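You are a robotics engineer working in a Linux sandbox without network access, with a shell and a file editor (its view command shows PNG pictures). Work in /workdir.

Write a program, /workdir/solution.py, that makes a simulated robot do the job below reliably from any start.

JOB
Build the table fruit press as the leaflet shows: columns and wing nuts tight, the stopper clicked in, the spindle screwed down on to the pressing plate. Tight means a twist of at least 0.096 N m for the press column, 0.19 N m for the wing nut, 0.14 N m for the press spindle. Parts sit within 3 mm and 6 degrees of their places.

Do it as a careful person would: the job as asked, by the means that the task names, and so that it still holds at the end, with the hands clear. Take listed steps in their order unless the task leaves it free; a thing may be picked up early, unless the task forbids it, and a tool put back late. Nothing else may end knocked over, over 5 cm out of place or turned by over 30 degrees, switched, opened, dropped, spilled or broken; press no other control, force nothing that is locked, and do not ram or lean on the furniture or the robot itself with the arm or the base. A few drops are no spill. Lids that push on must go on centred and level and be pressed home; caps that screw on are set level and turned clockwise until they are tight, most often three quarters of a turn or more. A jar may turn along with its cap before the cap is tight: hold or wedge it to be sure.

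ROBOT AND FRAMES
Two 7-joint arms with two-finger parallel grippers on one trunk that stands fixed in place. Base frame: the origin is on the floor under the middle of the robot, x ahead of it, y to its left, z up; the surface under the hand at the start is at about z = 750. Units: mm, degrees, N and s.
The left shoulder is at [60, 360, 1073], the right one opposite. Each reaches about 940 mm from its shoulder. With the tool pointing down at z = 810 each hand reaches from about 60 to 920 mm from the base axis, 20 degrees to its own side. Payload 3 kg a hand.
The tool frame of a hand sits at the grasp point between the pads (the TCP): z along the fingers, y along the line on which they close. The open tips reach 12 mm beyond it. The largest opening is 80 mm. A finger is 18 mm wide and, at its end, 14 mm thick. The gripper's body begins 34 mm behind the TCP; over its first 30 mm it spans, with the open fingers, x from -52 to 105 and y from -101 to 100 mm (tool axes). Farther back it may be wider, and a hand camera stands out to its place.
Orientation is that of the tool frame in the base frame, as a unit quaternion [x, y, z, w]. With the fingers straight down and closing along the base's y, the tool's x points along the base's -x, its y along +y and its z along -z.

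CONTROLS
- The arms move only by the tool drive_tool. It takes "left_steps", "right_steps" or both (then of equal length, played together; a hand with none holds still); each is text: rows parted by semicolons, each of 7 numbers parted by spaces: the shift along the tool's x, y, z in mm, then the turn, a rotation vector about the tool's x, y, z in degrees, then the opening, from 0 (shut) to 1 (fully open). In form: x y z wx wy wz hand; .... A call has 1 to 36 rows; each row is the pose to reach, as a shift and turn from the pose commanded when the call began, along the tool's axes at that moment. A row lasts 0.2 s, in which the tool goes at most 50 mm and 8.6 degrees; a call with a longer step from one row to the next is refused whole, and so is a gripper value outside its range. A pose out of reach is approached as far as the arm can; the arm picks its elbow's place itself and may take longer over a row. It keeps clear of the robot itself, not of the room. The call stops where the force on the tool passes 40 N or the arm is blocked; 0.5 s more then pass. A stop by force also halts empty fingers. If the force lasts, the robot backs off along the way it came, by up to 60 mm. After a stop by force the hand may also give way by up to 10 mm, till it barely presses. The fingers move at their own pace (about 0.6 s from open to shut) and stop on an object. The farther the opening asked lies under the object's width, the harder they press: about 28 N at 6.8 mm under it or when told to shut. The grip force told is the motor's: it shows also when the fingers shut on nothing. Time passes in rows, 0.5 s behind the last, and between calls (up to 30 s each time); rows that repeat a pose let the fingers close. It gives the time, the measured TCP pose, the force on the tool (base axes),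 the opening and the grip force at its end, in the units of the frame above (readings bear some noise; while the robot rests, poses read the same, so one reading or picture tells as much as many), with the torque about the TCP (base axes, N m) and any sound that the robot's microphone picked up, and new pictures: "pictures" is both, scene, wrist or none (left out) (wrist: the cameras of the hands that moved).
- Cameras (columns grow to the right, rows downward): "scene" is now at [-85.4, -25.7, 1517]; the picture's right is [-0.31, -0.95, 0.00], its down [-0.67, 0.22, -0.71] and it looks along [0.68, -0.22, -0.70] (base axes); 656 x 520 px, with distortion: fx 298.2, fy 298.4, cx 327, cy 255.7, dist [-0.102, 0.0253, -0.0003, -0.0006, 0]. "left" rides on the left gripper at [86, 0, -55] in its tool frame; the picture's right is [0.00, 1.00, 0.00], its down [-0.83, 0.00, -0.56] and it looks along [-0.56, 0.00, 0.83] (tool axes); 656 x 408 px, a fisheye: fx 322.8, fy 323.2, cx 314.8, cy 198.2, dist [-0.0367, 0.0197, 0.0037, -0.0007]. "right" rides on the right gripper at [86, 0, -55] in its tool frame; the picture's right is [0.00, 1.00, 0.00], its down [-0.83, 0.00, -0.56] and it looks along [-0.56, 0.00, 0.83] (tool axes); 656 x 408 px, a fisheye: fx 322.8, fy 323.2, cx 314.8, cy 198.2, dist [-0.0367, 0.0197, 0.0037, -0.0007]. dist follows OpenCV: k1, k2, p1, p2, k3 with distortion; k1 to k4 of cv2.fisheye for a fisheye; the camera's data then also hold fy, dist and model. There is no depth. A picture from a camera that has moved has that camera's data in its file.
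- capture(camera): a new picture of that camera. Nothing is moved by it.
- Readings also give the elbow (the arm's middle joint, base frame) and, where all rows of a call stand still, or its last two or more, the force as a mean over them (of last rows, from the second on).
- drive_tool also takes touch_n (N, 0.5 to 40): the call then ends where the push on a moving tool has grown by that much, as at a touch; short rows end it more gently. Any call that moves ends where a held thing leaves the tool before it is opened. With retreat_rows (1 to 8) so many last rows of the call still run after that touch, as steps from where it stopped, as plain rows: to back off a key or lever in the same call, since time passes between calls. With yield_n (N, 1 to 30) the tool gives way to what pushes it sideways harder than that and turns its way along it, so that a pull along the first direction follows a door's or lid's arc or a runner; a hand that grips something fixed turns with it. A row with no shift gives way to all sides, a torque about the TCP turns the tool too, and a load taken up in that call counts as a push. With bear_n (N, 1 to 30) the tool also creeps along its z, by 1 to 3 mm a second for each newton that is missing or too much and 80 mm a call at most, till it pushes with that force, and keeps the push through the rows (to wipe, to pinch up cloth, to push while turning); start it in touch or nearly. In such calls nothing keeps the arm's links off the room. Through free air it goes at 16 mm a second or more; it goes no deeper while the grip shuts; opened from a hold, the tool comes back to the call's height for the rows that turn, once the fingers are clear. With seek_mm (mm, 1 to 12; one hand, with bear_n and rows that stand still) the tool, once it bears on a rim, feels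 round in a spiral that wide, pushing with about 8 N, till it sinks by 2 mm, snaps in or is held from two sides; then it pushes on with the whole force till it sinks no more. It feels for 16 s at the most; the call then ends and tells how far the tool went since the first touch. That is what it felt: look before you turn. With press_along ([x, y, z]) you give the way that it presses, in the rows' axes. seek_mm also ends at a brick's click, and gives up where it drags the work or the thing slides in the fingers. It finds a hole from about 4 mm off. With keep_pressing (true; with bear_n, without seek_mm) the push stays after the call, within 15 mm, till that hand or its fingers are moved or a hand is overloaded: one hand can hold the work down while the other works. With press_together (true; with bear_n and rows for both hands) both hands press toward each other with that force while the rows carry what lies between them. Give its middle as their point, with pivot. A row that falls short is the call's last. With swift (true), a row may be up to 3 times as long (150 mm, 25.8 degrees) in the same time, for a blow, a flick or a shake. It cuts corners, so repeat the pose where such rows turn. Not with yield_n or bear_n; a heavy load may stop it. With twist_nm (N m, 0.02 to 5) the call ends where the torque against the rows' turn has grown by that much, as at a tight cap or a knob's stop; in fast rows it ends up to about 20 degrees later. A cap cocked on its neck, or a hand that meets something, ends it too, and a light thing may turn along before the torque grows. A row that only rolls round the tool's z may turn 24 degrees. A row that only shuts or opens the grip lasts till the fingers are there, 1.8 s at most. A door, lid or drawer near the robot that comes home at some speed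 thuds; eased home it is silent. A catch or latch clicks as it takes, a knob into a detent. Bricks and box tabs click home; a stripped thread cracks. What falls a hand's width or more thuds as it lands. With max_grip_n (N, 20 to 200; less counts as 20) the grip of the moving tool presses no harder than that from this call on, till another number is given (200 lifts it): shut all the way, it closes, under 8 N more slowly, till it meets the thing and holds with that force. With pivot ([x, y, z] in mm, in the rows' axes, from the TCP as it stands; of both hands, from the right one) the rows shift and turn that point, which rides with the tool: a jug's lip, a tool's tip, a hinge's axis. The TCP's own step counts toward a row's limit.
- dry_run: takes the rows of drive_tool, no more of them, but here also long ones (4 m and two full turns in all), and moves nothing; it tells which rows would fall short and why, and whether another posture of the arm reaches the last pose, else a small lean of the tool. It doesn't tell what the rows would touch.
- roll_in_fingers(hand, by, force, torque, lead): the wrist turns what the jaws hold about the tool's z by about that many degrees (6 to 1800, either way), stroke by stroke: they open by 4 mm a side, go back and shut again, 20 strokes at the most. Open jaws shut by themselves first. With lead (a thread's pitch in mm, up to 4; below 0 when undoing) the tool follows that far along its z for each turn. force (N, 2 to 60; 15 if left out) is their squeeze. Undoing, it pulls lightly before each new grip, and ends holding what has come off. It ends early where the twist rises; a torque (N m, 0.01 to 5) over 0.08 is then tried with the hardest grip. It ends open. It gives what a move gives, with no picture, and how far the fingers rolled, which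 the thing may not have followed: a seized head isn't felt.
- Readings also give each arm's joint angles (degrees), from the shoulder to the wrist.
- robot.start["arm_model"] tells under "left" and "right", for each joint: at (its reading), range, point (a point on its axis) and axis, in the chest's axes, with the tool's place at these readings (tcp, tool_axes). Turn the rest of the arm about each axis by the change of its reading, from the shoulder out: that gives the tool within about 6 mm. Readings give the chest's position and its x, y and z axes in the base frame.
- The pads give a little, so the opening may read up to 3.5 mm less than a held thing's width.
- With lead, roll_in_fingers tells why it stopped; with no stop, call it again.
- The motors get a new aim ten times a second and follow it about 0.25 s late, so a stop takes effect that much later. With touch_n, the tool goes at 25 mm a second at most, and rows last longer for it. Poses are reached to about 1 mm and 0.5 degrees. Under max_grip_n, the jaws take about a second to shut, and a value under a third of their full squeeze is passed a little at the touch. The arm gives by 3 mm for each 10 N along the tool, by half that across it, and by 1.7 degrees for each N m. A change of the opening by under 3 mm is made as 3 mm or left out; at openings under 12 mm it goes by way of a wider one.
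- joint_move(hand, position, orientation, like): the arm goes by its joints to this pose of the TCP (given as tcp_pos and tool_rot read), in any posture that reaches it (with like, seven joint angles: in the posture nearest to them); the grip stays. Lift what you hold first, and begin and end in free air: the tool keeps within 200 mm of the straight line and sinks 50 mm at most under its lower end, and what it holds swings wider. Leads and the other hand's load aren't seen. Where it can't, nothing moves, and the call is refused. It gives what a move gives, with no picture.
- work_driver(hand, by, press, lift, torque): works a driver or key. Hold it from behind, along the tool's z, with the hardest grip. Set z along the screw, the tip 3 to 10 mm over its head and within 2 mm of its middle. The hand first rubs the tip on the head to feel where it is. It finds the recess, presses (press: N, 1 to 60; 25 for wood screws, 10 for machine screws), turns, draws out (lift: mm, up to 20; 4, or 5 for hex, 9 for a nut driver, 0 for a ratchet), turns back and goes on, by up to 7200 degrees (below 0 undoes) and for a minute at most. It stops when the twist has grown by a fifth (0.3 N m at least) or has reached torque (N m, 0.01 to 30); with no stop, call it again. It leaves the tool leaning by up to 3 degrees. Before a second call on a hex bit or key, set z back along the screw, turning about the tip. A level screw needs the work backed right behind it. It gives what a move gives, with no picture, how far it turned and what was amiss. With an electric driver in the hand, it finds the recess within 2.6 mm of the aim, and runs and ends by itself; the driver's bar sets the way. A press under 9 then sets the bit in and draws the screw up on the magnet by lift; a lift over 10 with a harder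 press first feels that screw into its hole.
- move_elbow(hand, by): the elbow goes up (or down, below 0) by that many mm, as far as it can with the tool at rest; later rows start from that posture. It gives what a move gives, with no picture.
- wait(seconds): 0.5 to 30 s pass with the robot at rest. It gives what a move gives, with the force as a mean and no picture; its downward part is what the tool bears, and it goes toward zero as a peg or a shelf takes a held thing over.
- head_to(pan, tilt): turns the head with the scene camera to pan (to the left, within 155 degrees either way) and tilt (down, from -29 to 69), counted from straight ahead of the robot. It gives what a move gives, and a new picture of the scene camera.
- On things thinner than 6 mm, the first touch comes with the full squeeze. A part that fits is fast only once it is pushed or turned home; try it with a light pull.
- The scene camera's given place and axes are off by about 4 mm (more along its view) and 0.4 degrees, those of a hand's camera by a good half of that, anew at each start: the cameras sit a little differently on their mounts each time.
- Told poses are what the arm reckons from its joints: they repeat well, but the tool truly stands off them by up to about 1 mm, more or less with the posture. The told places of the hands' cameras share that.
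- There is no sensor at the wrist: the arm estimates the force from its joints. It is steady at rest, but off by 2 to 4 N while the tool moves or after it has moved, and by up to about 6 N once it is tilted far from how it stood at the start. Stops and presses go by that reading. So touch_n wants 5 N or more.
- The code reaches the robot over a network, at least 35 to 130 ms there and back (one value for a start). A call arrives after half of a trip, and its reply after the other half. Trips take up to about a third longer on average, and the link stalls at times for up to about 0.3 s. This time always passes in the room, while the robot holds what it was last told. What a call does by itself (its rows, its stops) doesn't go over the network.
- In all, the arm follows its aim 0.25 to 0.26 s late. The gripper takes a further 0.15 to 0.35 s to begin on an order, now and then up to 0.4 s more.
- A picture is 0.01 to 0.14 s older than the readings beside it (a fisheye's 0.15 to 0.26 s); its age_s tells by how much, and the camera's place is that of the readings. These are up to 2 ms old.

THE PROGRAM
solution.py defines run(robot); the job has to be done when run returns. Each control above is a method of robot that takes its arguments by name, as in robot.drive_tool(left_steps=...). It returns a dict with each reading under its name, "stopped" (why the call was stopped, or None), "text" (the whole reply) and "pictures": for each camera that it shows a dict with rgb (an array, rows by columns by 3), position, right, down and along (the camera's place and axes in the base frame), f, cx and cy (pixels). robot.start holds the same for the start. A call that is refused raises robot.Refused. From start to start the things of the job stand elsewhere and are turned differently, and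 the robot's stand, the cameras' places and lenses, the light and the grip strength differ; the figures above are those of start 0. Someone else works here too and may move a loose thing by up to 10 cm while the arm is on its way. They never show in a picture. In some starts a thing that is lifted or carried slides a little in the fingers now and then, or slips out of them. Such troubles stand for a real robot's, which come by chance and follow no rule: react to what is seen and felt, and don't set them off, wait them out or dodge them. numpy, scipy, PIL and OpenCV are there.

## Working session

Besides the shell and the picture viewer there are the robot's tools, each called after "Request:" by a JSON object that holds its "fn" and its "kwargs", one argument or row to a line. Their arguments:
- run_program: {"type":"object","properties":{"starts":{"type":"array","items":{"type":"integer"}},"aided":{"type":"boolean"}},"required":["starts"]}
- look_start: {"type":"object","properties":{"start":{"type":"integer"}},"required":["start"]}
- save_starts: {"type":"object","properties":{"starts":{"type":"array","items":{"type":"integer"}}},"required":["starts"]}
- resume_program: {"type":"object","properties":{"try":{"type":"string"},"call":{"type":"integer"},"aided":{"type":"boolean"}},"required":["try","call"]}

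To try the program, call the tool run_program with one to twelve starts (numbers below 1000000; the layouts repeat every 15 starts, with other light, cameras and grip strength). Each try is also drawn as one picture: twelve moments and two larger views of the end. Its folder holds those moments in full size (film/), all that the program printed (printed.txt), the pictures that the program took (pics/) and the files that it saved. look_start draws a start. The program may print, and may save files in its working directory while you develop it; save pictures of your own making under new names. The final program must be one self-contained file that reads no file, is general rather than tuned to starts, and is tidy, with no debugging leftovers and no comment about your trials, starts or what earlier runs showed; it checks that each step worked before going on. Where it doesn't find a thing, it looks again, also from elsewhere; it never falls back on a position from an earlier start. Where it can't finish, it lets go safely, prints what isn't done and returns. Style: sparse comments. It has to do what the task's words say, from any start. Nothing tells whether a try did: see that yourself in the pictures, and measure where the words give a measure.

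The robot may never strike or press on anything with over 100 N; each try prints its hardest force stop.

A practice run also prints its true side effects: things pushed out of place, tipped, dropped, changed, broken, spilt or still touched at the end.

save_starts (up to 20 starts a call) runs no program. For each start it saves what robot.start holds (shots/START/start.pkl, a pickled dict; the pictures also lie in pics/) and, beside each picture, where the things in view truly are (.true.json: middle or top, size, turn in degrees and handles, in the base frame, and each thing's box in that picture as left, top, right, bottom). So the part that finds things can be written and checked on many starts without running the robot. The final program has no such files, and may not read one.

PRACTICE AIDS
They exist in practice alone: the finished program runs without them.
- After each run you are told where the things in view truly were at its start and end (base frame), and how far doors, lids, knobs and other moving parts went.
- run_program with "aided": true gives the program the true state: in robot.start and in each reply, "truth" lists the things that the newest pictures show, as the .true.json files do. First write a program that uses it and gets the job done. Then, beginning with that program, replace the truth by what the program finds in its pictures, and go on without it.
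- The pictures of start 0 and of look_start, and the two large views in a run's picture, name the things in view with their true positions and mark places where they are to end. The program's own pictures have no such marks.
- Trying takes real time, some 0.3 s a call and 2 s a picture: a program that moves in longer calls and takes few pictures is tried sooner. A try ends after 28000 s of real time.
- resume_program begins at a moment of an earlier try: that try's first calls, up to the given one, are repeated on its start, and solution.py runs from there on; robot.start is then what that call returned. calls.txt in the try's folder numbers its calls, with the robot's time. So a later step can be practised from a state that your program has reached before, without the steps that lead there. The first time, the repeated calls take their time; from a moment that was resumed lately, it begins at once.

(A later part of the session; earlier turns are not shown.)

Request:
{"fn": "run_program", "kwargs": {
  "starts": [612,613,614,619,630,631,632,633,635,636,637,638]
}}

```text
start 612: the program ran to its end; ended at 1038 s after 665 calls; force stops 0; side effects: none; picture: runs/040_start612/film.png
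truly, at the start (base frame, mm): basket slat middle [552.0, 312.0, 808.0], turned 0.0 degrees; basket slat middle [552.0, 266.0, 808.0], turned 0.0 degrees; basket slat middle [552.0, 220.0, 808.0], turned 0.0 degrees; basket slat middle [552.0, 174.0, 808.0], turned 0.0 degrees; basket slat middle [552.0, 128.0, 808.0], turned 0.0 degrees; basket slat middle [608.0, 312.0, 808.0], turned 0.0 degrees; basket slat middle [608.0, 266.0, 808.0], turned 0.0 degrees; basket slat middle [608.0, 220.0, 808.0], turned 0.0 degrees; basket slat middle [608.0, 174.0, 808.0], turned 0.0 degrees; basket slat middle [608.0, 128.0, 808.0], turned 0.0 degrees; basket hoop middle [752.0, 245.0, 771.0], turned 78.0 degrees; pressing plate middle [793.0, -280.0, 811.0], turned -74.0 degrees; cross bar middle [780.0, -60.0, 783.0], turned -90.0 degrees; drain stopper middle [825.0, -50.0, 767.0], turned 14.0 degrees; press column middle [615.0, -250.0, 825.0], turned -90.0 degrees; press column middle [680.0, -250.0, 825.0], turned -90.0 degrees
truly, at the end (base frame, mm): basket slat middle [679.0, -61.0, 828.0], turned 0.0 degrees; basket slat middle [669.0, -90.0, 828.0], turned -36.0 degrees; basket slat middle [669.0, -31.0, 828.0], turned 36.0 degrees; basket slat middle [644.0, -13.0, 828.0], turned 72.0 degrees; basket slat middle [613.0, -108.0, 828.0], turned 72.0 degrees; basket slat middle [579.0, -60.0, 828.0], turned 0.0 degrees; basket slat middle [588.0, -90.0, 828.0], turned 36.0 degrees; basket slat middle [589.0, -31.0, 828.0], turned 144.0 degrees; basket slat middle [614.0, -13.0, 828.0], turned 108.0 degrees; basket slat middle [644.0, -108.0, 828.0], turned -72.0 degrees; basket hoop middle [630.0, -61.0, 864.0], turned 90.0 degrees; pressing plate middle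 [630.0, -60.0, 835.0], turned -63.0 degrees; cross bar middle [630.0, -62.0, 907.0], turned -90.0 degrees; drain stopper middle [558.0, -61.0, 799.0], turned 87.0 degrees; press column middle [629.0, -166.0, 862.0], turned -75.0 degrees; press column middle [629.0, 44.0, 862.0], turned -75.0 degrees
The press is built.

start 613: the program ran to its end; ended at 996 s after 660 calls; force stops 0; side effects: none; picture: runs/040_start613/film.png
truly, at the start (base frame, mm): basket slat middle [602.0, 362.0, 808.0], turned 0.0 degrees; basket slat middle [602.0, 316.0, 808.0], turned 0.0 degrees; basket slat middle [602.0, 270.0, 808.0], turned 0.0 degrees; basket slat middle [602.0, 224.0, 808.0], turned 0.0 degrees; basket slat middle [602.0, 178.0, 808.0], turned 0.0 degrees; basket slat middle [658.0, 362.0, 808.0], turned 0.0 degrees; basket slat middle [658.0, 316.0, 808.0], turned 0.0 degrees; basket slat middle [658.0, 270.0, 808.0], turned 0.0 degrees; basket slat middle [658.0, 224.0, 808.0], turned 0.0 degrees; basket slat middle [658.0, 178.0, 808.0], turned 0.0 degrees; basket hoop middle [838.0, 385.0, 768.0], turned -88.0 degrees; pressing plate middle [658.0, -410.0, 811.0], turned 10.0 degrees; cross bar middle [830.0, -10.0, 783.0], turned -90.0 degrees; drain stopper middle [516.0, 66.0, 758.0], turned 159.0 degrees; press column middle [665.0, -200.0, 825.0], turned -90.0 degrees; press column middle [730.0, -200.0, 825.0], turned -90.0 degrees
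truly, at the end (base frame, mm): basket slat middle [729.0, -9.0, 828.0], turned 0.0 degrees; basket slat middle [720.0, -39.0, 828.0], turned -36.0 degrees; basket slat middle [695.0, 38.0, 828.0], turned 72.0 degrees; basket slat middle [664.0, -57.0, 828.0], turned -108.0 degrees; basket slat middle [720.0, 20.0, 828.0], turned 37.0 degrees; basket slat middle [630.0, -10.0, 828.0], turned 0.0 degrees; basket slat middle [639.0, -39.0, 828.0], turned 36.0 degrees; basket slat middle [638.0, 20.0, 828.0], turned 144.0 degrees; basket slat middle [664.0, 38.0, 828.0], turned -72.0 degrees; basket slat middle [695.0, -57.0, 828.0], turned -72.0 degrees; basket hoop middle [680.0, -9.0, 864.0], turned -90.0 degrees; pressing plate middle [680.0, -10.0, 835.0], turned 32.0 degrees; cross bar middle [680.0, -10.0, 907.0], turned -90.0 degrees; drain stopper middle [608.0, -10.0, 799.0], turned -141.0 degrees; press column middle [680.0, -115.0, 862.0], turned -75.0 degrees; press column middle [679.0, 95.0, 862.0], turned -75.0 degrees
The press is built.

start 614: the program ran to its end; ended at 1142 s after 784 calls; force stops 0; side effects: none; picture: runs/040_start614/film.png
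truly, at the start (base frame, mm): basket slat middle [602.0, 212.0, 808.0], turned 0.0 degrees; basket slat middle [602.0, 166.0, 808.0], turned 0.0 degrees; basket slat middle [602.0, 120.0, 808.0], turned 0.0 degrees; basket slat middle [602.0, 74.0, 808.0], turned 0.0 degrees; basket slat middle [602.0, 28.0, 808.0], turned 0.0 degrees; basket slat middle [658.0, 212.0, 808.0], turned 0.0 degrees; basket slat middle [658.0, 166.0, 808.0], turned 0.0 degrees; basket slat middle [658.0, 120.0, 808.0], turned 0.0 degrees; basket slat middle [658.0, 74.0, 808.0], turned 0.0 degrees; basket slat middle [658.0, 28.0, 808.0], turned 0.0 degrees; basket hoop middle [829.0, 198.0, 771.0], turned 163.0 degrees; pressing plate middle [809.0, -532.0, 811.0], turned 23.0 degrees; cross bar middle [830.0, -160.0, 783.0], turned -90.0 degrees; drain stopper middle [731.0, -387.0, 770.0], turned -3.0 degrees; press column middle [665.0, -350.0, 825.0], turned -90.0 degrees; press column middle [730.0, -350.0, 825.0], turned -90.0 degrees
truly, at the end (base frame, mm): basket slat middle [640.0, -188.0, 828.0], turned 36.0 degrees; basket slat middle [640.0, -129.0, 828.0], turned 144.0 degrees; basket slat middle [721.0, -129.0, 828.0], turned 36.0 degrees; basket slat middle [696.0, -206.0, 828.0], turned -71.0 degrees; basket slat middle [695.0, -111.0, 828.0], turned -108.0 degrees; basket slat middle [630.0, -159.0, 828.0], turned 0.0 degrees; basket slat middle [665.0, -206.0, 828.0], turned -108.0 degrees; basket slat middle [730.0, -159.0, 828.0], turned 0.0 degrees; basket slat middle [721.0, -188.0, 828.0], turned -36.0 degrees; basket slat middle [665.0, -111.0, 828.0], turned 108.0 degrees; basket hoop middle [680.0, -158.0, 864.0], turned 91.0 degrees; pressing plate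 middle [681.0, -159.0, 835.0], turned 48.0 degrees; cross bar middle [681.0, -160.0, 907.0], turned -90.0 degrees; drain stopper middle [609.0, -159.0, 799.0], turned 165.0 degrees; press column middle [680.0, -54.0, 862.0], turned -49.0 degrees; press column middle [680.0, -264.0, 862.0], turned -60.0 degrees
The press is built.

start 619: the program ran to its end; ended at 1097 s after 743 calls; force stops 0; side effects: none; picture: runs/040_start619/film.png
truly, at the start (base frame, mm): basket slat middle [552.0, 162.0, 808.0], turned 0.0 degrees; basket slat middle [552.0, 116.0, 808.0], turned 0.0 degrees; basket slat middle [552.0, 70.0, 808.0], turned 0.0 degrees; basket slat middle [552.0, 24.0, 808.0], turned 0.0 degrees; basket slat middle [552.0, -22.0, 808.0], turned 0.0 degrees; basket slat middle [608.0, 162.0, 808.0], turned 0.0 degrees; basket slat middle [608.0, 116.0, 808.0], turned 0.0 degrees; basket slat middle [608.0, 70.0, 808.0], turned 0.0 degrees; basket slat middle [608.0, 24.0, 808.0], turned 0.0 degrees; basket slat middle [608.0, -22.0, 808.0], turned 0.0 degrees; basket hoop middle [802.0, 166.0, 769.0], turned -39.0 degrees; pressing plate middle [720.0, -584.0, 811.0], turned 60.0 degrees; cross bar middle [780.0, -210.0, 783.0], turned -90.0 degrees; drain stopper middle [512.0, -139.0, 770.0], turned -137.0 degrees; press column middle [615.0, -400.0, 825.0], turned -90.0 degrees; press column middle [680.0, -400.0, 825.0], turned -90.0 degrees
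truly, at the end (base frame, mm): basket slat middle [579.0, -210.0, 828.0], turned 0.0 degrees; basket slat middle [670.0, -181.0, 828.0], turned 36.0 degrees; basket slat middle [670.0, -239.0, 828.0], turned -36.0 degrees; basket slat middle [645.0, -162.0, 828.0], turned -108.0 degrees; basket slat middle [614.0, -257.0, 828.0], turned 72.0 degrees; basket slat middle [589.0, -180.0, 828.0], turned -36.0 degrees; basket slat middle [679.0, -210.0, 828.0], turned 0.0 degrees; basket slat middle [589.0, -239.0, 828.0], turned -144.0 degrees; basket slat middle [645.0, -257.0, 828.0], turned -72.0 degrees; basket slat middle [614.0, -162.0, 828.0], turned 108.0 degrees; basket hoop middle [629.0, -210.0, 864.0], turned -91.0 degrees; pressing plate middle [629.0, -209.0, 835.0], turned 100.0 degrees; cross bar middle [630.0, -210.0, 907.0], turned -90.0 degrees; drain stopper middle [559.0, -209.0, 799.0], turned 14.0 degrees; press column middle [629.0, -315.0, 862.0], turned -90.0 degrees; press column middle [630.0, -105.0, 862.0], turned -90.0 degrees
The press is built.

start 630: the program ran to its end; ended at 1080 s after 711 calls; force stops 0; side effects: none; picture: runs/040_start630/film.png
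truly, at the start (base frame, mm): basket slat middle [552.0, 162.0, 808.0], turned 0.0 degrees; basket slat middle [552.0, 116.0, 808.0], turned 0.0 degrees; basket slat middle [552.0, 70.0, 808.0], turned 0.0 degrees; basket slat middle [552.0, 24.0, 808.0], turned 0.0 degrees; basket slat middle [552.0, -22.0, 808.0], turned 0.0 degrees; basket slat middle [608.0, 162.0, 808.0], turned 0.0 degrees; basket slat middle [608.0, 116.0, 808.0], turned 0.0 degrees; basket slat middle [608.0, 70.0, 808.0], turned 0.0 degrees; basket slat middle [608.0, 24.0, 808.0], turned 0.0 degrees; basket slat middle [608.0, -22.0, 808.0], turned 0.0 degrees; basket hoop middle [763.0, 124.0, 771.0], turned -133.0 degrees; pressing plate middle [792.0, -420.0, 811.0], turned -8.0 degrees; cross bar middle [780.0, -210.0, 783.0], turned -90.0 degrees; drain stopper middle [513.0, -365.0, 770.0], turned -148.0 degrees; press column middle [615.0, -400.0, 825.0], turned -90.0 degrees; press column middle [680.0, -400.0, 825.0], turned -90.0 degrees
truly, at the end (base frame, mm): basket slat middle [681.0, -209.0, 828.0], turned 0.0 degrees; basket slat middle [616.0, -257.0, 828.0], turned 71.0 degrees; basket slat middle [591.0, -238.0, 828.0], turned -144.0 degrees; basket slat middle [647.0, -257.0, 828.0], turned -72.0 degrees; basket slat middle [647.0, -162.0, 828.0], turned -108.0 degrees; basket slat middle [582.0, -209.0, 828.0], turned 0.0 degrees; basket slat middle [591.0, -180.0, 828.0], turned -35.0 degrees; basket slat middle [671.0, -180.0, 828.0], turned 36.0 degrees; basket slat middle [671.0, -238.0, 828.0], turned -36.0 degrees; basket slat middle [616.0, -162.0, 828.0], turned 108.0 degrees; basket hoop middle [632.0, -209.0, 864.0], turned -90.0 degrees; pressing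 plate middle [633.0, -210.0, 835.0], turned 16.0 degrees; cross bar middle [632.0, -210.0, 907.0], turned -90.0 degrees; drain stopper middle [560.0, -209.0, 799.0], turned 14.0 degrees; press column middle [631.0, -314.0, 862.0], turned -90.0 degrees; press column middle [631.0, -104.0, 862.0], turned -75.0 degrees
The press is built.

start 631: the program ran to its end; ended at 1076 s after 692 calls; force stops 1, the hardest at 40 N; side effects: none; picture: runs/040_start631/film.png
truly, at the start (base frame, mm): basket slat middle [552.0, 312.0, 808.0], turned 0.0 degrees; basket slat middle [552.0, 266.0, 808.0], turned 0.0 degrees; basket slat middle [552.0, 220.0, 808.0], turned 0.0 degrees; basket slat middle [552.0, 174.0, 808.0], turned 0.0 degrees; basket slat middle [552.0, 128.0, 808.0], turned 0.0 degrees; basket slat middle [608.0, 312.0, 808.0], turned 0.0 degrees; basket slat middle [608.0, 266.0, 808.0], turned 0.0 degrees; basket slat middle [608.0, 220.0, 808.0], turned 0.0 degrees; basket slat middle [608.0, 174.0, 808.0], turned 0.0 degrees; basket slat middle [608.0, 128.0, 808.0], turned 0.0 degrees; basket hoop middle [816.0, 263.0, 771.0], turned -120.0 degrees; pressing plate middle [699.0, -492.0, 807.0], turned 157.0 degrees; cross bar middle [780.0, -60.0, 783.0], turned -90.0 degrees; drain stopper middle [802.0, -231.0, 770.0], turned -19.0 degrees; press column middle [615.0, -250.0, 825.0], turned -90.0 degrees; press column middle [680.0, -250.0, 825.0], turned -90.0 degrees
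truly, at the end (base frame, mm): basket slat middle [681.0, -60.0, 828.0], turned 0.0 degrees; basket slat middle [671.0, -89.0, 828.0], turned -36.0 degrees; basket slat middle [672.0, -31.0, 828.0], turned 36.0 degrees; basket slat middle [615.0, -107.0, 828.0], turned 72.0 degrees; basket slat middle [647.0, -12.0, 828.0], turned 72.0 degrees; basket slat middle [581.0, -60.0, 828.0], turned 0.0 degrees; basket slat middle [590.0, -89.0, 828.0], turned 36.0 degrees; basket slat middle [591.0, -31.0, 828.0], turned 144.0 degrees; basket slat middle [646.0, -107.0, 828.0], turned -72.0 degrees; basket slat middle [616.0, -13.0, 828.0], turned 108.0 degrees; basket hoop middle [632.0, -61.0, 864.0], turned -90.0 degrees; pressing plate middle [632.0, -60.0, 835.0], turned 142.0 degrees; cross bar middle [632.0, -61.0, 907.0], turned -90.0 degrees; drain stopper middle [560.0, -60.0, 799.0], turned 162.0 degrees; press column middle [631.0, -165.0, 862.0], turned -69.0 degrees; press column middle [631.0, 45.0, 862.0], turned -76.0 degrees
The press is built.

start 632: the program ran to its end; ended at 1000 s after 692 calls; force stops 0; side effects: none; picture: runs/040_start632/film.png
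truly, at the start (base frame, mm): basket slat middle [552.0, 262.0, 808.0], turned 0.0 degrees; basket slat middle [552.0, 216.0, 808.0], turned 0.0 degrees; basket slat middle [552.0, 170.0, 808.0], turned 0.0 degrees; basket slat middle [552.0, 124.0, 808.0], turned 0.0 degrees; basket slat middle [552.0, 78.0, 808.0], turned 0.0 degrees; basket slat middle [608.0, 262.0, 808.0], turned 0.0 degrees; basket slat middle [608.0, 216.0, 808.0], turned 0.0 degrees; basket slat middle [608.0, 170.0, 808.0], turned 0.0 degrees; basket slat middle [608.0, 124.0, 808.0], turned 0.0 degrees; basket slat middle [608.0, 78.0, 808.0], turned 0.0 degrees; basket hoop middle [790.0, 272.0, 769.0], turned -134.0 degrees; pressing plate middle [643.0, -485.0, 811.0], turned -165.0 degrees; cross bar middle [780.0, -110.0, 783.0], turned -90.0 degrees; drain stopper middle [725.0, -318.0, 770.0], turned 26.0 degrees; press column middle [615.0, -300.0, 825.0], turned -90.0 degrees; press column middle [680.0, -300.0, 825.0], turned -90.0 degrees
truly, at the end (base frame, mm): basket slat middle [681.0, -110.0, 828.0], turned 0.0 degrees; basket slat middle [671.0, -80.0, 828.0], turned 36.0 degrees; basket slat middle [671.0, -139.0, 828.0], turned -36.0 degrees; basket slat middle [647.0, -62.0, 828.0], turned -108.0 degrees; basket slat middle [616.0, -62.0, 828.0], turned -72.0 degrees; basket slat middle [581.0, -109.0, 828.0], turned 0.0 degrees; basket slat middle [591.0, -138.0, 828.0], turned 35.0 degrees; basket slat middle [591.0, -80.0, 828.0], turned -36.0 degrees; basket slat middle [647.0, -157.0, 828.0], turned -72.0 degrees; basket slat middle [616.0, -157.0, 828.0], turned 72.0 degrees; basket hoop middle [632.0, -109.0, 864.0], turned -90.0 degrees; pressing plate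 middle [632.0, -110.0, 835.0], turned -143.0 degrees; cross bar middle [632.0, -111.0, 907.0], turned -90.0 degrees; drain stopper middle [560.0, -109.0, 799.0], turned 150.0 degrees; press column middle [631.0, -215.0, 862.0], turned -75.0 degrees; press column middle [632.0, -5.0, 862.0], turned -75.0 degrees
The press is built.

start 633: the program ran to its end; ended at 1131 s after 768 calls; force stops 0; side effects: none; picture: runs/040_start633/film.png
truly, at the start (base frame, mm): basket slat middle [552.0, 212.0, 808.0], turned 0.0 degrees; basket slat middle [552.0, 166.0, 808.0], turned 0.0 degrees; basket slat middle [552.0, 120.0, 808.0], turned 0.0 degrees; basket slat middle [552.0, 74.0, 808.0], turned 0.0 degrees; basket slat middle [552.0, 28.0, 808.0], turned 0.0 degrees; basket slat middle [608.0, 212.0, 808.0], turned 0.0 degrees; basket slat middle [608.0, 166.0, 808.0], turned 0.0 degrees; basket slat middle [608.0, 120.0, 808.0], turned 0.0 degrees; basket slat middle [608.0, 74.0, 808.0], turned 0.0 degrees; basket slat middle [608.0, 28.0, 808.0], turned 0.0 degrees; basket hoop middle [792.0, 123.0, 771.0], turned 2.0 degrees; pressing plate middle [747.0, -505.0, 811.0], turned -152.0 degrees; cross bar middle [780.0, -160.0, 783.0], turned -90.0 degrees; drain stopper middle [806.0, -318.0, 770.0], turned 50.0 degrees; press column middle [615.0, -350.0, 825.0], turned -90.0 degrees; press column middle [680.0, -350.0, 825.0], turned -90.0 degrees
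truly, at the end (base frame, mm): basket slat middle [679.0, -161.0, 828.0], turned 0.0 degrees; basket slat middle [588.0, -132.0, 828.0], turned -36.0 degrees; basket slat middle [613.0, -209.0, 828.0], turned 72.0 degrees; basket slat middle [644.0, -114.0, 828.0], turned -108.0 degrees; basket slat middle [644.0, -209.0, 828.0], turned 108.0 degrees; basket slat middle [579.0, -161.0, 828.0], turned 0.0 degrees; basket slat middle [588.0, -191.0, 828.0], turned -144.0 degrees; basket slat middle [669.0, -132.0, 828.0], turned 36.0 degrees; basket slat middle [669.0, -191.0, 828.0], turned -36.0 degrees; basket slat middle [613.0, -114.0, 828.0], turned 108.0 degrees; basket hoop middle [629.0, -161.0, 864.0], turned -90.0 degrees; pressing plate middle [629.0, -162.0, 835.0], turned -132.0 degrees; cross bar middle [629.0, -162.0, 907.0], turned -90.0 degrees; drain stopper middle [558.0, -161.0, 799.0], turned -19.0 degrees; press column middle [629.0, -56.0, 862.0], turned -60.0 degrees; press column middle [629.0, -266.0, 862.0], turned -75.0 degrees
hoop: it is no longer where it was
The press is built.

start 635: the program ran to its end; ended at 1293 s after 872 calls; force stops 1, the hardest at 40 N; side effects: none; picture: runs/040_start635/film.png
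truly, at the start (base frame, mm): basket slat middle [652.0, 212.0, 808.0], turned 0.0 degrees; basket slat middle [652.0, 166.0, 808.0], turned 0.0 degrees; basket slat middle [652.0, 120.0, 808.0], turned 0.0 degrees; basket slat middle [652.0, 74.0, 808.0], turned 0.0 degrees; basket slat middle [652.0, 28.0, 808.0], turned 0.0 degrees; basket slat middle [708.0, 212.0, 808.0], turned 0.0 degrees; basket slat middle [708.0, 166.0, 808.0], turned 0.0 degrees; basket slat middle [708.0, 120.0, 808.0], turned 0.0 degrees; basket slat middle [708.0, 74.0, 808.0], turned 0.0 degrees; basket slat middle [708.0, 28.0, 808.0], turned 0.0 degrees; basket hoop middle [827.0, 233.0, 771.0], turned 142.0 degrees; pressing plate middle [911.0, -512.0, 811.0], turned -164.0 degrees; cross bar middle [880.0, -160.0, 783.0], turned -90.0 degrees; drain stopper middle [751.0, -529.0, 770.0], turned -110.0 degrees; press column middle [715.0, -350.0, 825.0], turned -90.0 degrees; press column middle [780.0, -350.0, 825.0], turned -90.0 degrees
truly, at the end (base frame, mm): basket slat middle [714.0, -113.0, 828.0], turned -72.0 degrees; basket slat middle [779.0, -161.0, 828.0], turned 0.0 degrees; basket slat middle [770.0, -132.0, 828.0], turned 36.0 degrees; basket slat middle [714.0, -208.0, 828.0], turned 72.0 degrees; basket slat middle [770.0, -190.0, 828.0], turned -35.0 degrees; basket slat middle [680.0, -161.0, 828.0], turned 0.0 degrees; basket slat middle [689.0, -190.0, 828.0], turned 36.0 degrees; basket slat middle [689.0, -131.0, 828.0], turned -36.0 degrees; basket slat middle [745.0, -208.0, 828.0], turned -72.0 degrees; basket slat middle [745.0, -114.0, 828.0], turned 72.0 degrees; basket hoop middle [729.0, -162.0, 864.0], turned 90.0 degrees; pressing plate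 middle [730.0, -161.0, 835.0], turned 102.0 degrees; cross bar middle [729.0, -161.0, 907.0], turned -90.0 degrees; drain stopper middle [659.0, -161.0, 799.0], turned 135.0 degrees; press column middle [730.0, -56.0, 862.0], turned -60.0 degrees; press column middle [730.0, -266.0, 862.0], turned -73.0 degrees
bar: it left the fingers
spindle: it left the fingers
spindle: it left the fingers
The press is built.

start 636: the program ran to its end; ended at 1053 s after 726 calls; force stops 0; side effects: none; picture: runs/040_start636/film.png
truly, at the start (base frame, mm): basket slat middle [552.0, 262.0, 808.0], turned 0.0 degrees; basket slat middle [552.0, 216.0, 808.0], turned 0.0 degrees; basket slat middle [552.0, 170.0, 808.0], turned 0.0 degrees; basket slat middle [552.0, 124.0, 808.0], turned 0.0 degrees; basket slat middle [552.0, 78.0, 808.0], turned 0.0 degrees; basket slat middle [608.0, 262.0, 808.0], turned 0.0 degrees; basket slat middle [608.0, 216.0, 808.0], turned 0.0 degrees; basket slat middle [608.0, 170.0, 808.0], turned 0.0 degrees; basket slat middle [608.0, 124.0, 808.0], turned 0.0 degrees; basket slat middle [608.0, 78.0, 808.0], turned 0.0 degrees; basket hoop middle [782.0, 284.0, 769.0], turned 29.0 degrees; pressing plate middle [798.0, -396.0, 811.0], turned 123.0 degrees; cross bar middle [780.0, -110.0, 783.0], turned -90.0 degrees; drain stopper middle [766.0, -589.0, 758.0], turned 132.0 degrees; press column middle [615.0, -300.0, 825.0], turned -90.0 degrees; press column middle [680.0, -300.0, 825.0], turned -90.0 degrees
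truly, at the end (base frame, mm): basket slat middle [680.0, -111.0, 828.0], turned 0.0 degrees; basket slat middle [671.0, -82.0, 828.0], turned 36.0 degrees; basket slat middle [590.0, -81.0, 828.0], turned 144.0 degrees; basket slat middle [615.0, -158.0, 828.0], turned -108.0 degrees; basket slat middle [646.0, -158.0, 828.0], turned -72.0 degrees; basket slat middle [581.0, -111.0, 828.0], turned 0.0 degrees; basket slat middle [590.0, -140.0, 828.0], turned 36.0 degrees; basket slat middle [615.0, -63.0, 828.0], turned 108.0 degrees; basket slat middle [671.0, -140.0, 828.0], turned -36.0 degrees; basket slat middle [646.0, -63.0, 828.0], turned -108.0 degrees; basket hoop middle [631.0, -110.0, 864.0], turned 90.0 degrees; pressing plate middle [631.0, -111.0, 835.0], turned 135.0 degrees; cross bar middle [632.0, -112.0, 907.0], turned -90.0 degrees; drain stopper middle [560.0, -110.0, 799.0], turned 60.0 degrees; press column middle [630.0, -215.0, 862.0], turned -75.0 degrees; press column middle [631.0, -5.0, 862.0], turned -74.0 degrees
The press is built.

start 637: the program ran to its end; ended at 1085 s after 735 calls; force stops 1, the hardest at 40 N; side effects: none; picture: runs/040_start637/film.png
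truly, at the start (base frame, mm): basket slat middle [552.0, 312.0, 808.0], turned 0.0 degrees; basket slat middle [552.0, 266.0, 808.0], turned 0.0 degrees; basket slat middle [552.0, 220.0, 808.0], turned 0.0 degrees; basket slat middle [552.0, 174.0, 808.0], turned 0.0 degrees; basket slat middle [552.0, 128.0, 808.0], turned 0.0 degrees; basket slat middle [608.0, 312.0, 808.0], turned 0.0 degrees; basket slat middle [608.0, 266.0, 808.0], turned 0.0 degrees; basket slat middle [608.0, 220.0, 808.0], turned 0.0 degrees; basket slat middle [608.0, 174.0, 808.0], turned 0.0 degrees; basket slat middle [608.0, 128.0, 808.0], turned 0.0 degrees; basket hoop middle [737.0, 219.0, 771.0], turned -44.0 degrees; pressing plate middle [723.0, -430.0, 811.0], turned -177.0 degrees; cross bar middle [780.0, -60.0, 783.0], turned -90.0 degrees; drain stopper middle [722.0, -283.0, 770.0], turned -7.0 degrees; press column middle [615.0, -250.0, 825.0], turned -90.0 degrees; press column middle [680.0, -250.0, 825.0], turned -90.0 degrees
truly, at the end (base frame, mm): basket slat middle [680.0, -60.0, 828.0], turned 0.0 degrees; basket slat middle [589.0, -89.0, 828.0], turned 36.0 degrees; basket slat middle [589.0, -31.0, 828.0], turned 144.0 degrees; basket slat middle [670.0, -31.0, 828.0], turned 36.0 degrees; basket slat middle [645.0, -108.0, 828.0], turned 108.0 degrees; basket slat middle [580.0, -60.0, 828.0], turned 0.0 degrees; basket slat middle [670.0, -89.0, 828.0], turned -36.0 degrees; basket slat middle [614.0, -12.0, 828.0], turned 108.0 degrees; basket slat middle [646.0, -13.0, 828.0], turned 72.0 degrees; basket slat middle [614.0, -107.0, 828.0], turned 72.0 degrees; basket hoop middle [629.0, -60.0, 864.0], turned 90.0 degrees; pressing plate middle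 [630.0, -60.0, 835.0], turned -158.0 degrees; cross bar middle [631.0, -61.0, 907.0], turned -90.0 degrees; drain stopper middle [559.0, -60.0, 799.0], turned 165.0 degrees; press column middle [630.0, -165.0, 862.0], turned -75.0 degrees; press column middle [630.0, 45.0, 862.0], turned -75.0 degrees
The press is built.

start 638: the program ran to its end; ended at 1003 s after 713 calls; force stops 2, the hardest at 40 N; side effects: none; picture: runs/040_start638/film.png
truly, at the start (base frame, mm): basket slat middle [552.0, 262.0, 808.0], turned 0.0 degrees; basket slat middle [552.0, 216.0, 808.0], turned 0.0 degrees; basket slat middle [552.0, 170.0, 808.0], turned 0.0 degrees; basket slat middle [552.0, 124.0, 808.0], turned 0.0 degrees; basket slat middle [552.0, 78.0, 808.0], turned 0.0 degrees; basket slat middle [608.0, 262.0, 808.0], turned 0.0 degrees; basket slat middle [608.0, 216.0, 808.0], turned 0.0 degrees; basket slat middle [608.0, 170.0, 808.0], turned 0.0 degrees; basket slat middle [608.0, 124.0, 808.0], turned 0.0 degrees; basket slat middle [608.0, 78.0, 808.0], turned 0.0 degrees; basket hoop middle [727.0, 159.0, 771.0], turned -173.0 degrees; pressing plate middle [715.0, -435.0, 811.0], turned -90.0 degrees; cross bar middle [780.0, -110.0, 783.0], turned -90.0 degrees; drain stopper middle [722.0, -273.0, 770.0], turned 26.0 degrees; press column middle [615.0, -300.0, 825.0], turned -90.0 degrees; press column middle [680.0, -300.0, 825.0], turned -90.0 degrees
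truly, at the end (base frame, mm): basket slat middle [679.0, -110.0, 828.0], turned 0.0 degrees; basket slat middle [670.0, -81.0, 828.0], turned 36.0 degrees; basket slat middle [670.0, -139.0, 828.0], turned -36.0 degrees; basket slat middle [645.0, -157.0, 828.0], turned -72.0 degrees; basket slat middle [614.0, -62.0, 828.0], turned 108.0 degrees; basket slat middle [579.0, -110.0, 828.0], turned 0.0 degrees; basket slat middle [589.0, -139.0, 828.0], turned 36.0 degrees; basket slat middle [589.0, -80.0, 828.0], turned -36.0 degrees; basket slat middle [614.0, -157.0, 828.0], turned 72.0 degrees; basket slat middle [645.0, -62.0, 828.0], turned -108.0 degrees; basket hoop middle [629.0, -110.0, 864.0], turned -90.0 degrees; pressing plate middle [629.0, -109.0, 835.0], turned -67.0 degrees; cross bar middle [630.0, -111.0, 907.0], turned -90.0 degrees; drain stopper middle [558.0, -110.0, 799.0], turned -14.0 degrees; press column middle [629.0, -215.0, 862.0], turned -63.0 degrees; press column middle [630.0, -5.0, 862.0], turned -75.0 degrees
spindle: the fingers did not shut on it
The press is built.
```

```bash
cd /workdir && cmp solution.py dev/sol.py && cmp solution.py runs/040_start612/solution.py && echo same && ls runs | grep '^040' && ls runs/040_start612 runs/040_start612/film && cat dev/t65.py && python3 dev/t65.py 040; for d in runs/040_*; do echo "$d: $(tr '\n' '|' < $d/printed.txt)"; done
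```

```text
same
040_start612
040_start613
040_start614
040_start619
040_start630
040_start631
040_start632
040_start633
040_start635
040_start636
040_start637
040_start638
runs/040_start612:
calls.txt
film
film.png
pics
printed.txt
solution.py

runs/040_start612/film:
00_0s.png
01_33s.png
02_101s.png
03_128s.png
04_180s.png
05_253s.png
06_355s.png
07_485s.png
08_666s.png
09_783s.png
10_914s.png
11_1038s.png
"""t65.py RUN : the press in the last hand picture of each try; and the worst true offsets"""
import sys,glob,os,json
sys.path.insert(0,'/workdir/dev')
from ev import *
ims=[]
for d in sorted(glob.glob('/workdir/runs/%s_*'%sys.argv[1])):
    fs=sorted(glob.glob(d+'/pics/*t.png'),key=lambda f:int(os.path.basename(f).split('_')[0]))[-4:]
    k=int(d.split('start')[1])%15
    st=json.load(open(glob.glob('/workdir/shots/%d/pics/*scene.true.json'%k)[0])); st=st if isinstance(st,list) else next(v for v in st.values() if isinstance(v,list))
    bar=next(t for t in st if 'bar' in t['name']); c=np.array(bar.get('centre',bar.get('middle')),float)-[150,0,0]; c[2]=900
    vs=[View(camlib.load(f)) for f in fs]
    ends=lambda v:min(v.inside(v.project(c+[0,s*125,25]),0) for s in(-1,1))
    v=max(vs,key=lambda v:(ends(v),abs(v.eye-c)[0]))
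    im=tile(v,BASE,[],[],c,150,400); cv2.putText(im,d[-3:],(5,20),0,.7,(0,255,0),2); ims.append(im)
save(ims,4)
runs/040_start612: The press is built.|
runs/040_start613: The press is built.|
runs/040_start614: The press is built.|
runs/040_start619: The press is built.|
runs/040_start630: The press is built.|
runs/040_start631: The press is built.|
runs/040_start632: The press is built.|
runs/040_start633: hoop: it is no longer where it was|The press is built.|
runs/040_start635: bar: it left the fingers|spindle: it left the fingers|spindle: it left the fingers|The press is built.|
runs/040_start636: The press is built.|
runs/040_start637: The press is built.|
runs/040_start638: spindle: the fingers did not shut on it|The press is built.|
```

View /tmp/ev.png

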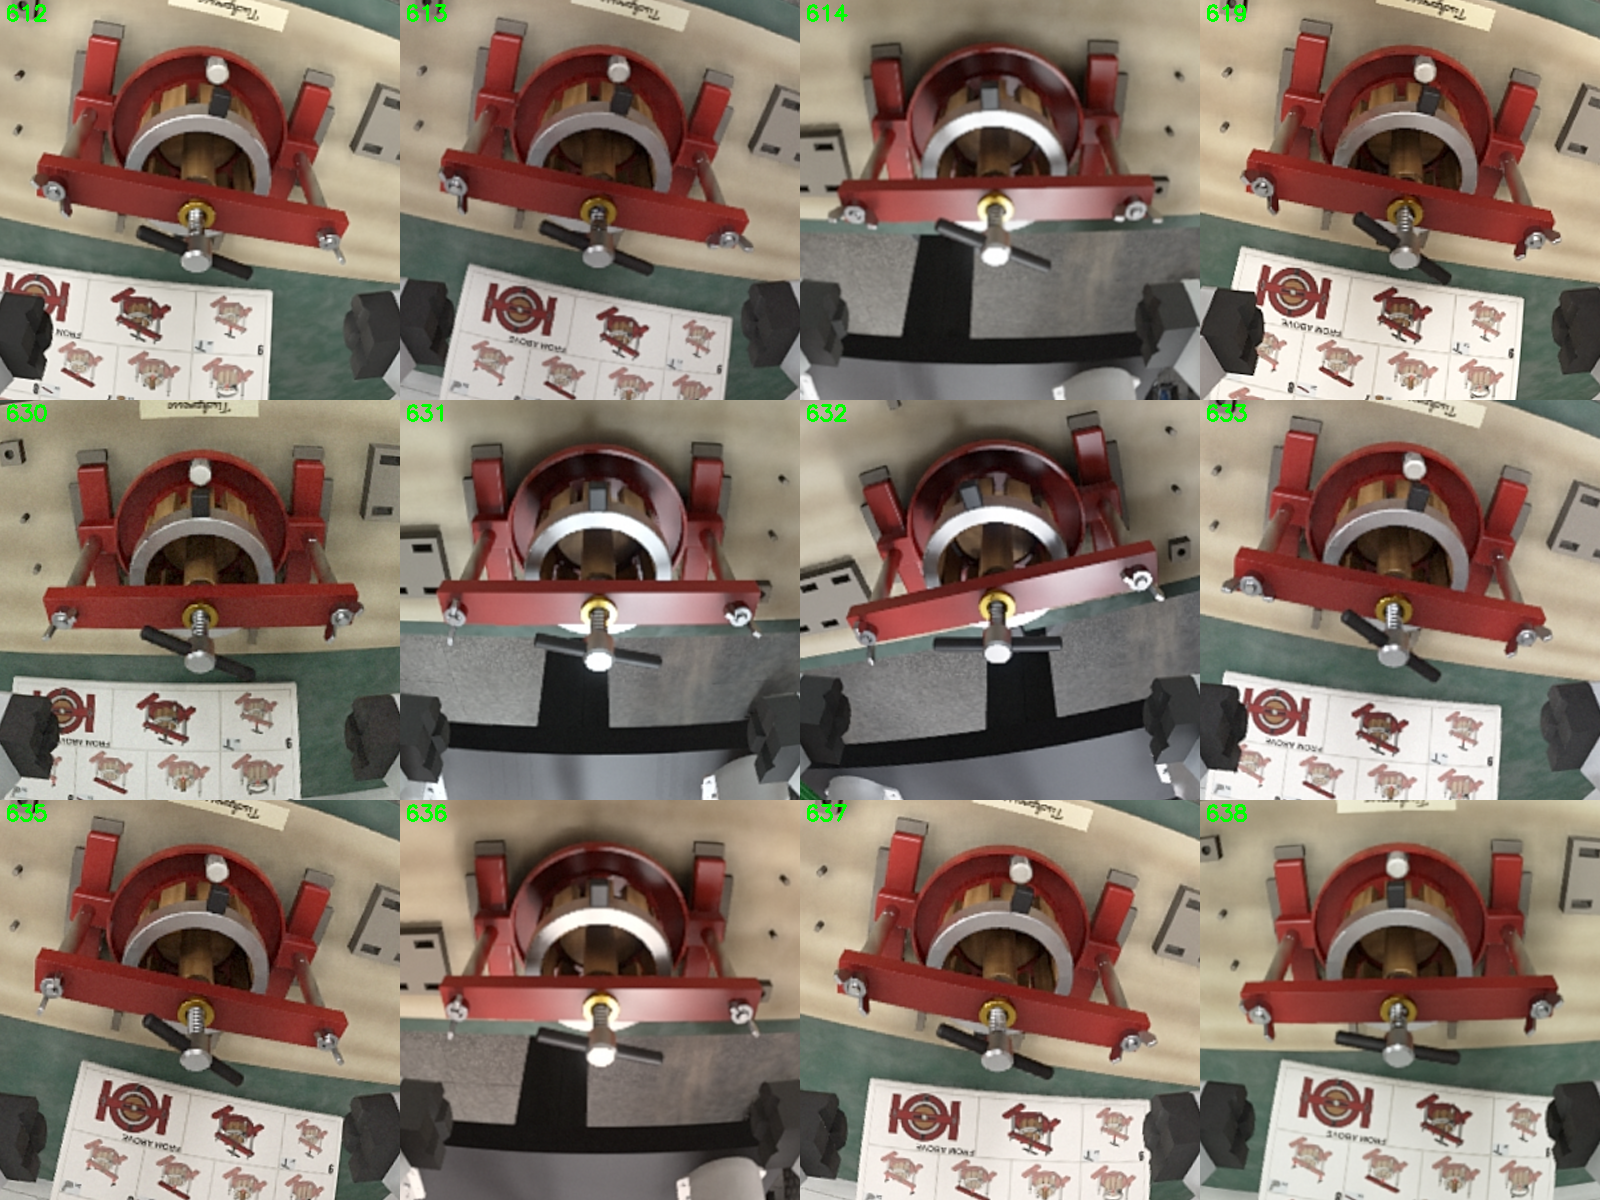

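```bash
cd /workdir && head -5 runs/040_start631/calls.txt | cut -c1-300; grep -il "force" runs/040_start63[1578]/calls.txt; for s in 631 635 637 638; do echo == $s; grep -n -i "stop" runs/040_start$s/calls.txt | cut -c1-200 | head; done
```

```text
1 0.5 s dry_run
2 2.9 s drive_tool
3 3.1 s dry_run
4 5.5 s drive_tool
5 5.6 s capture
== 631
== 635
== 637
== 638
```

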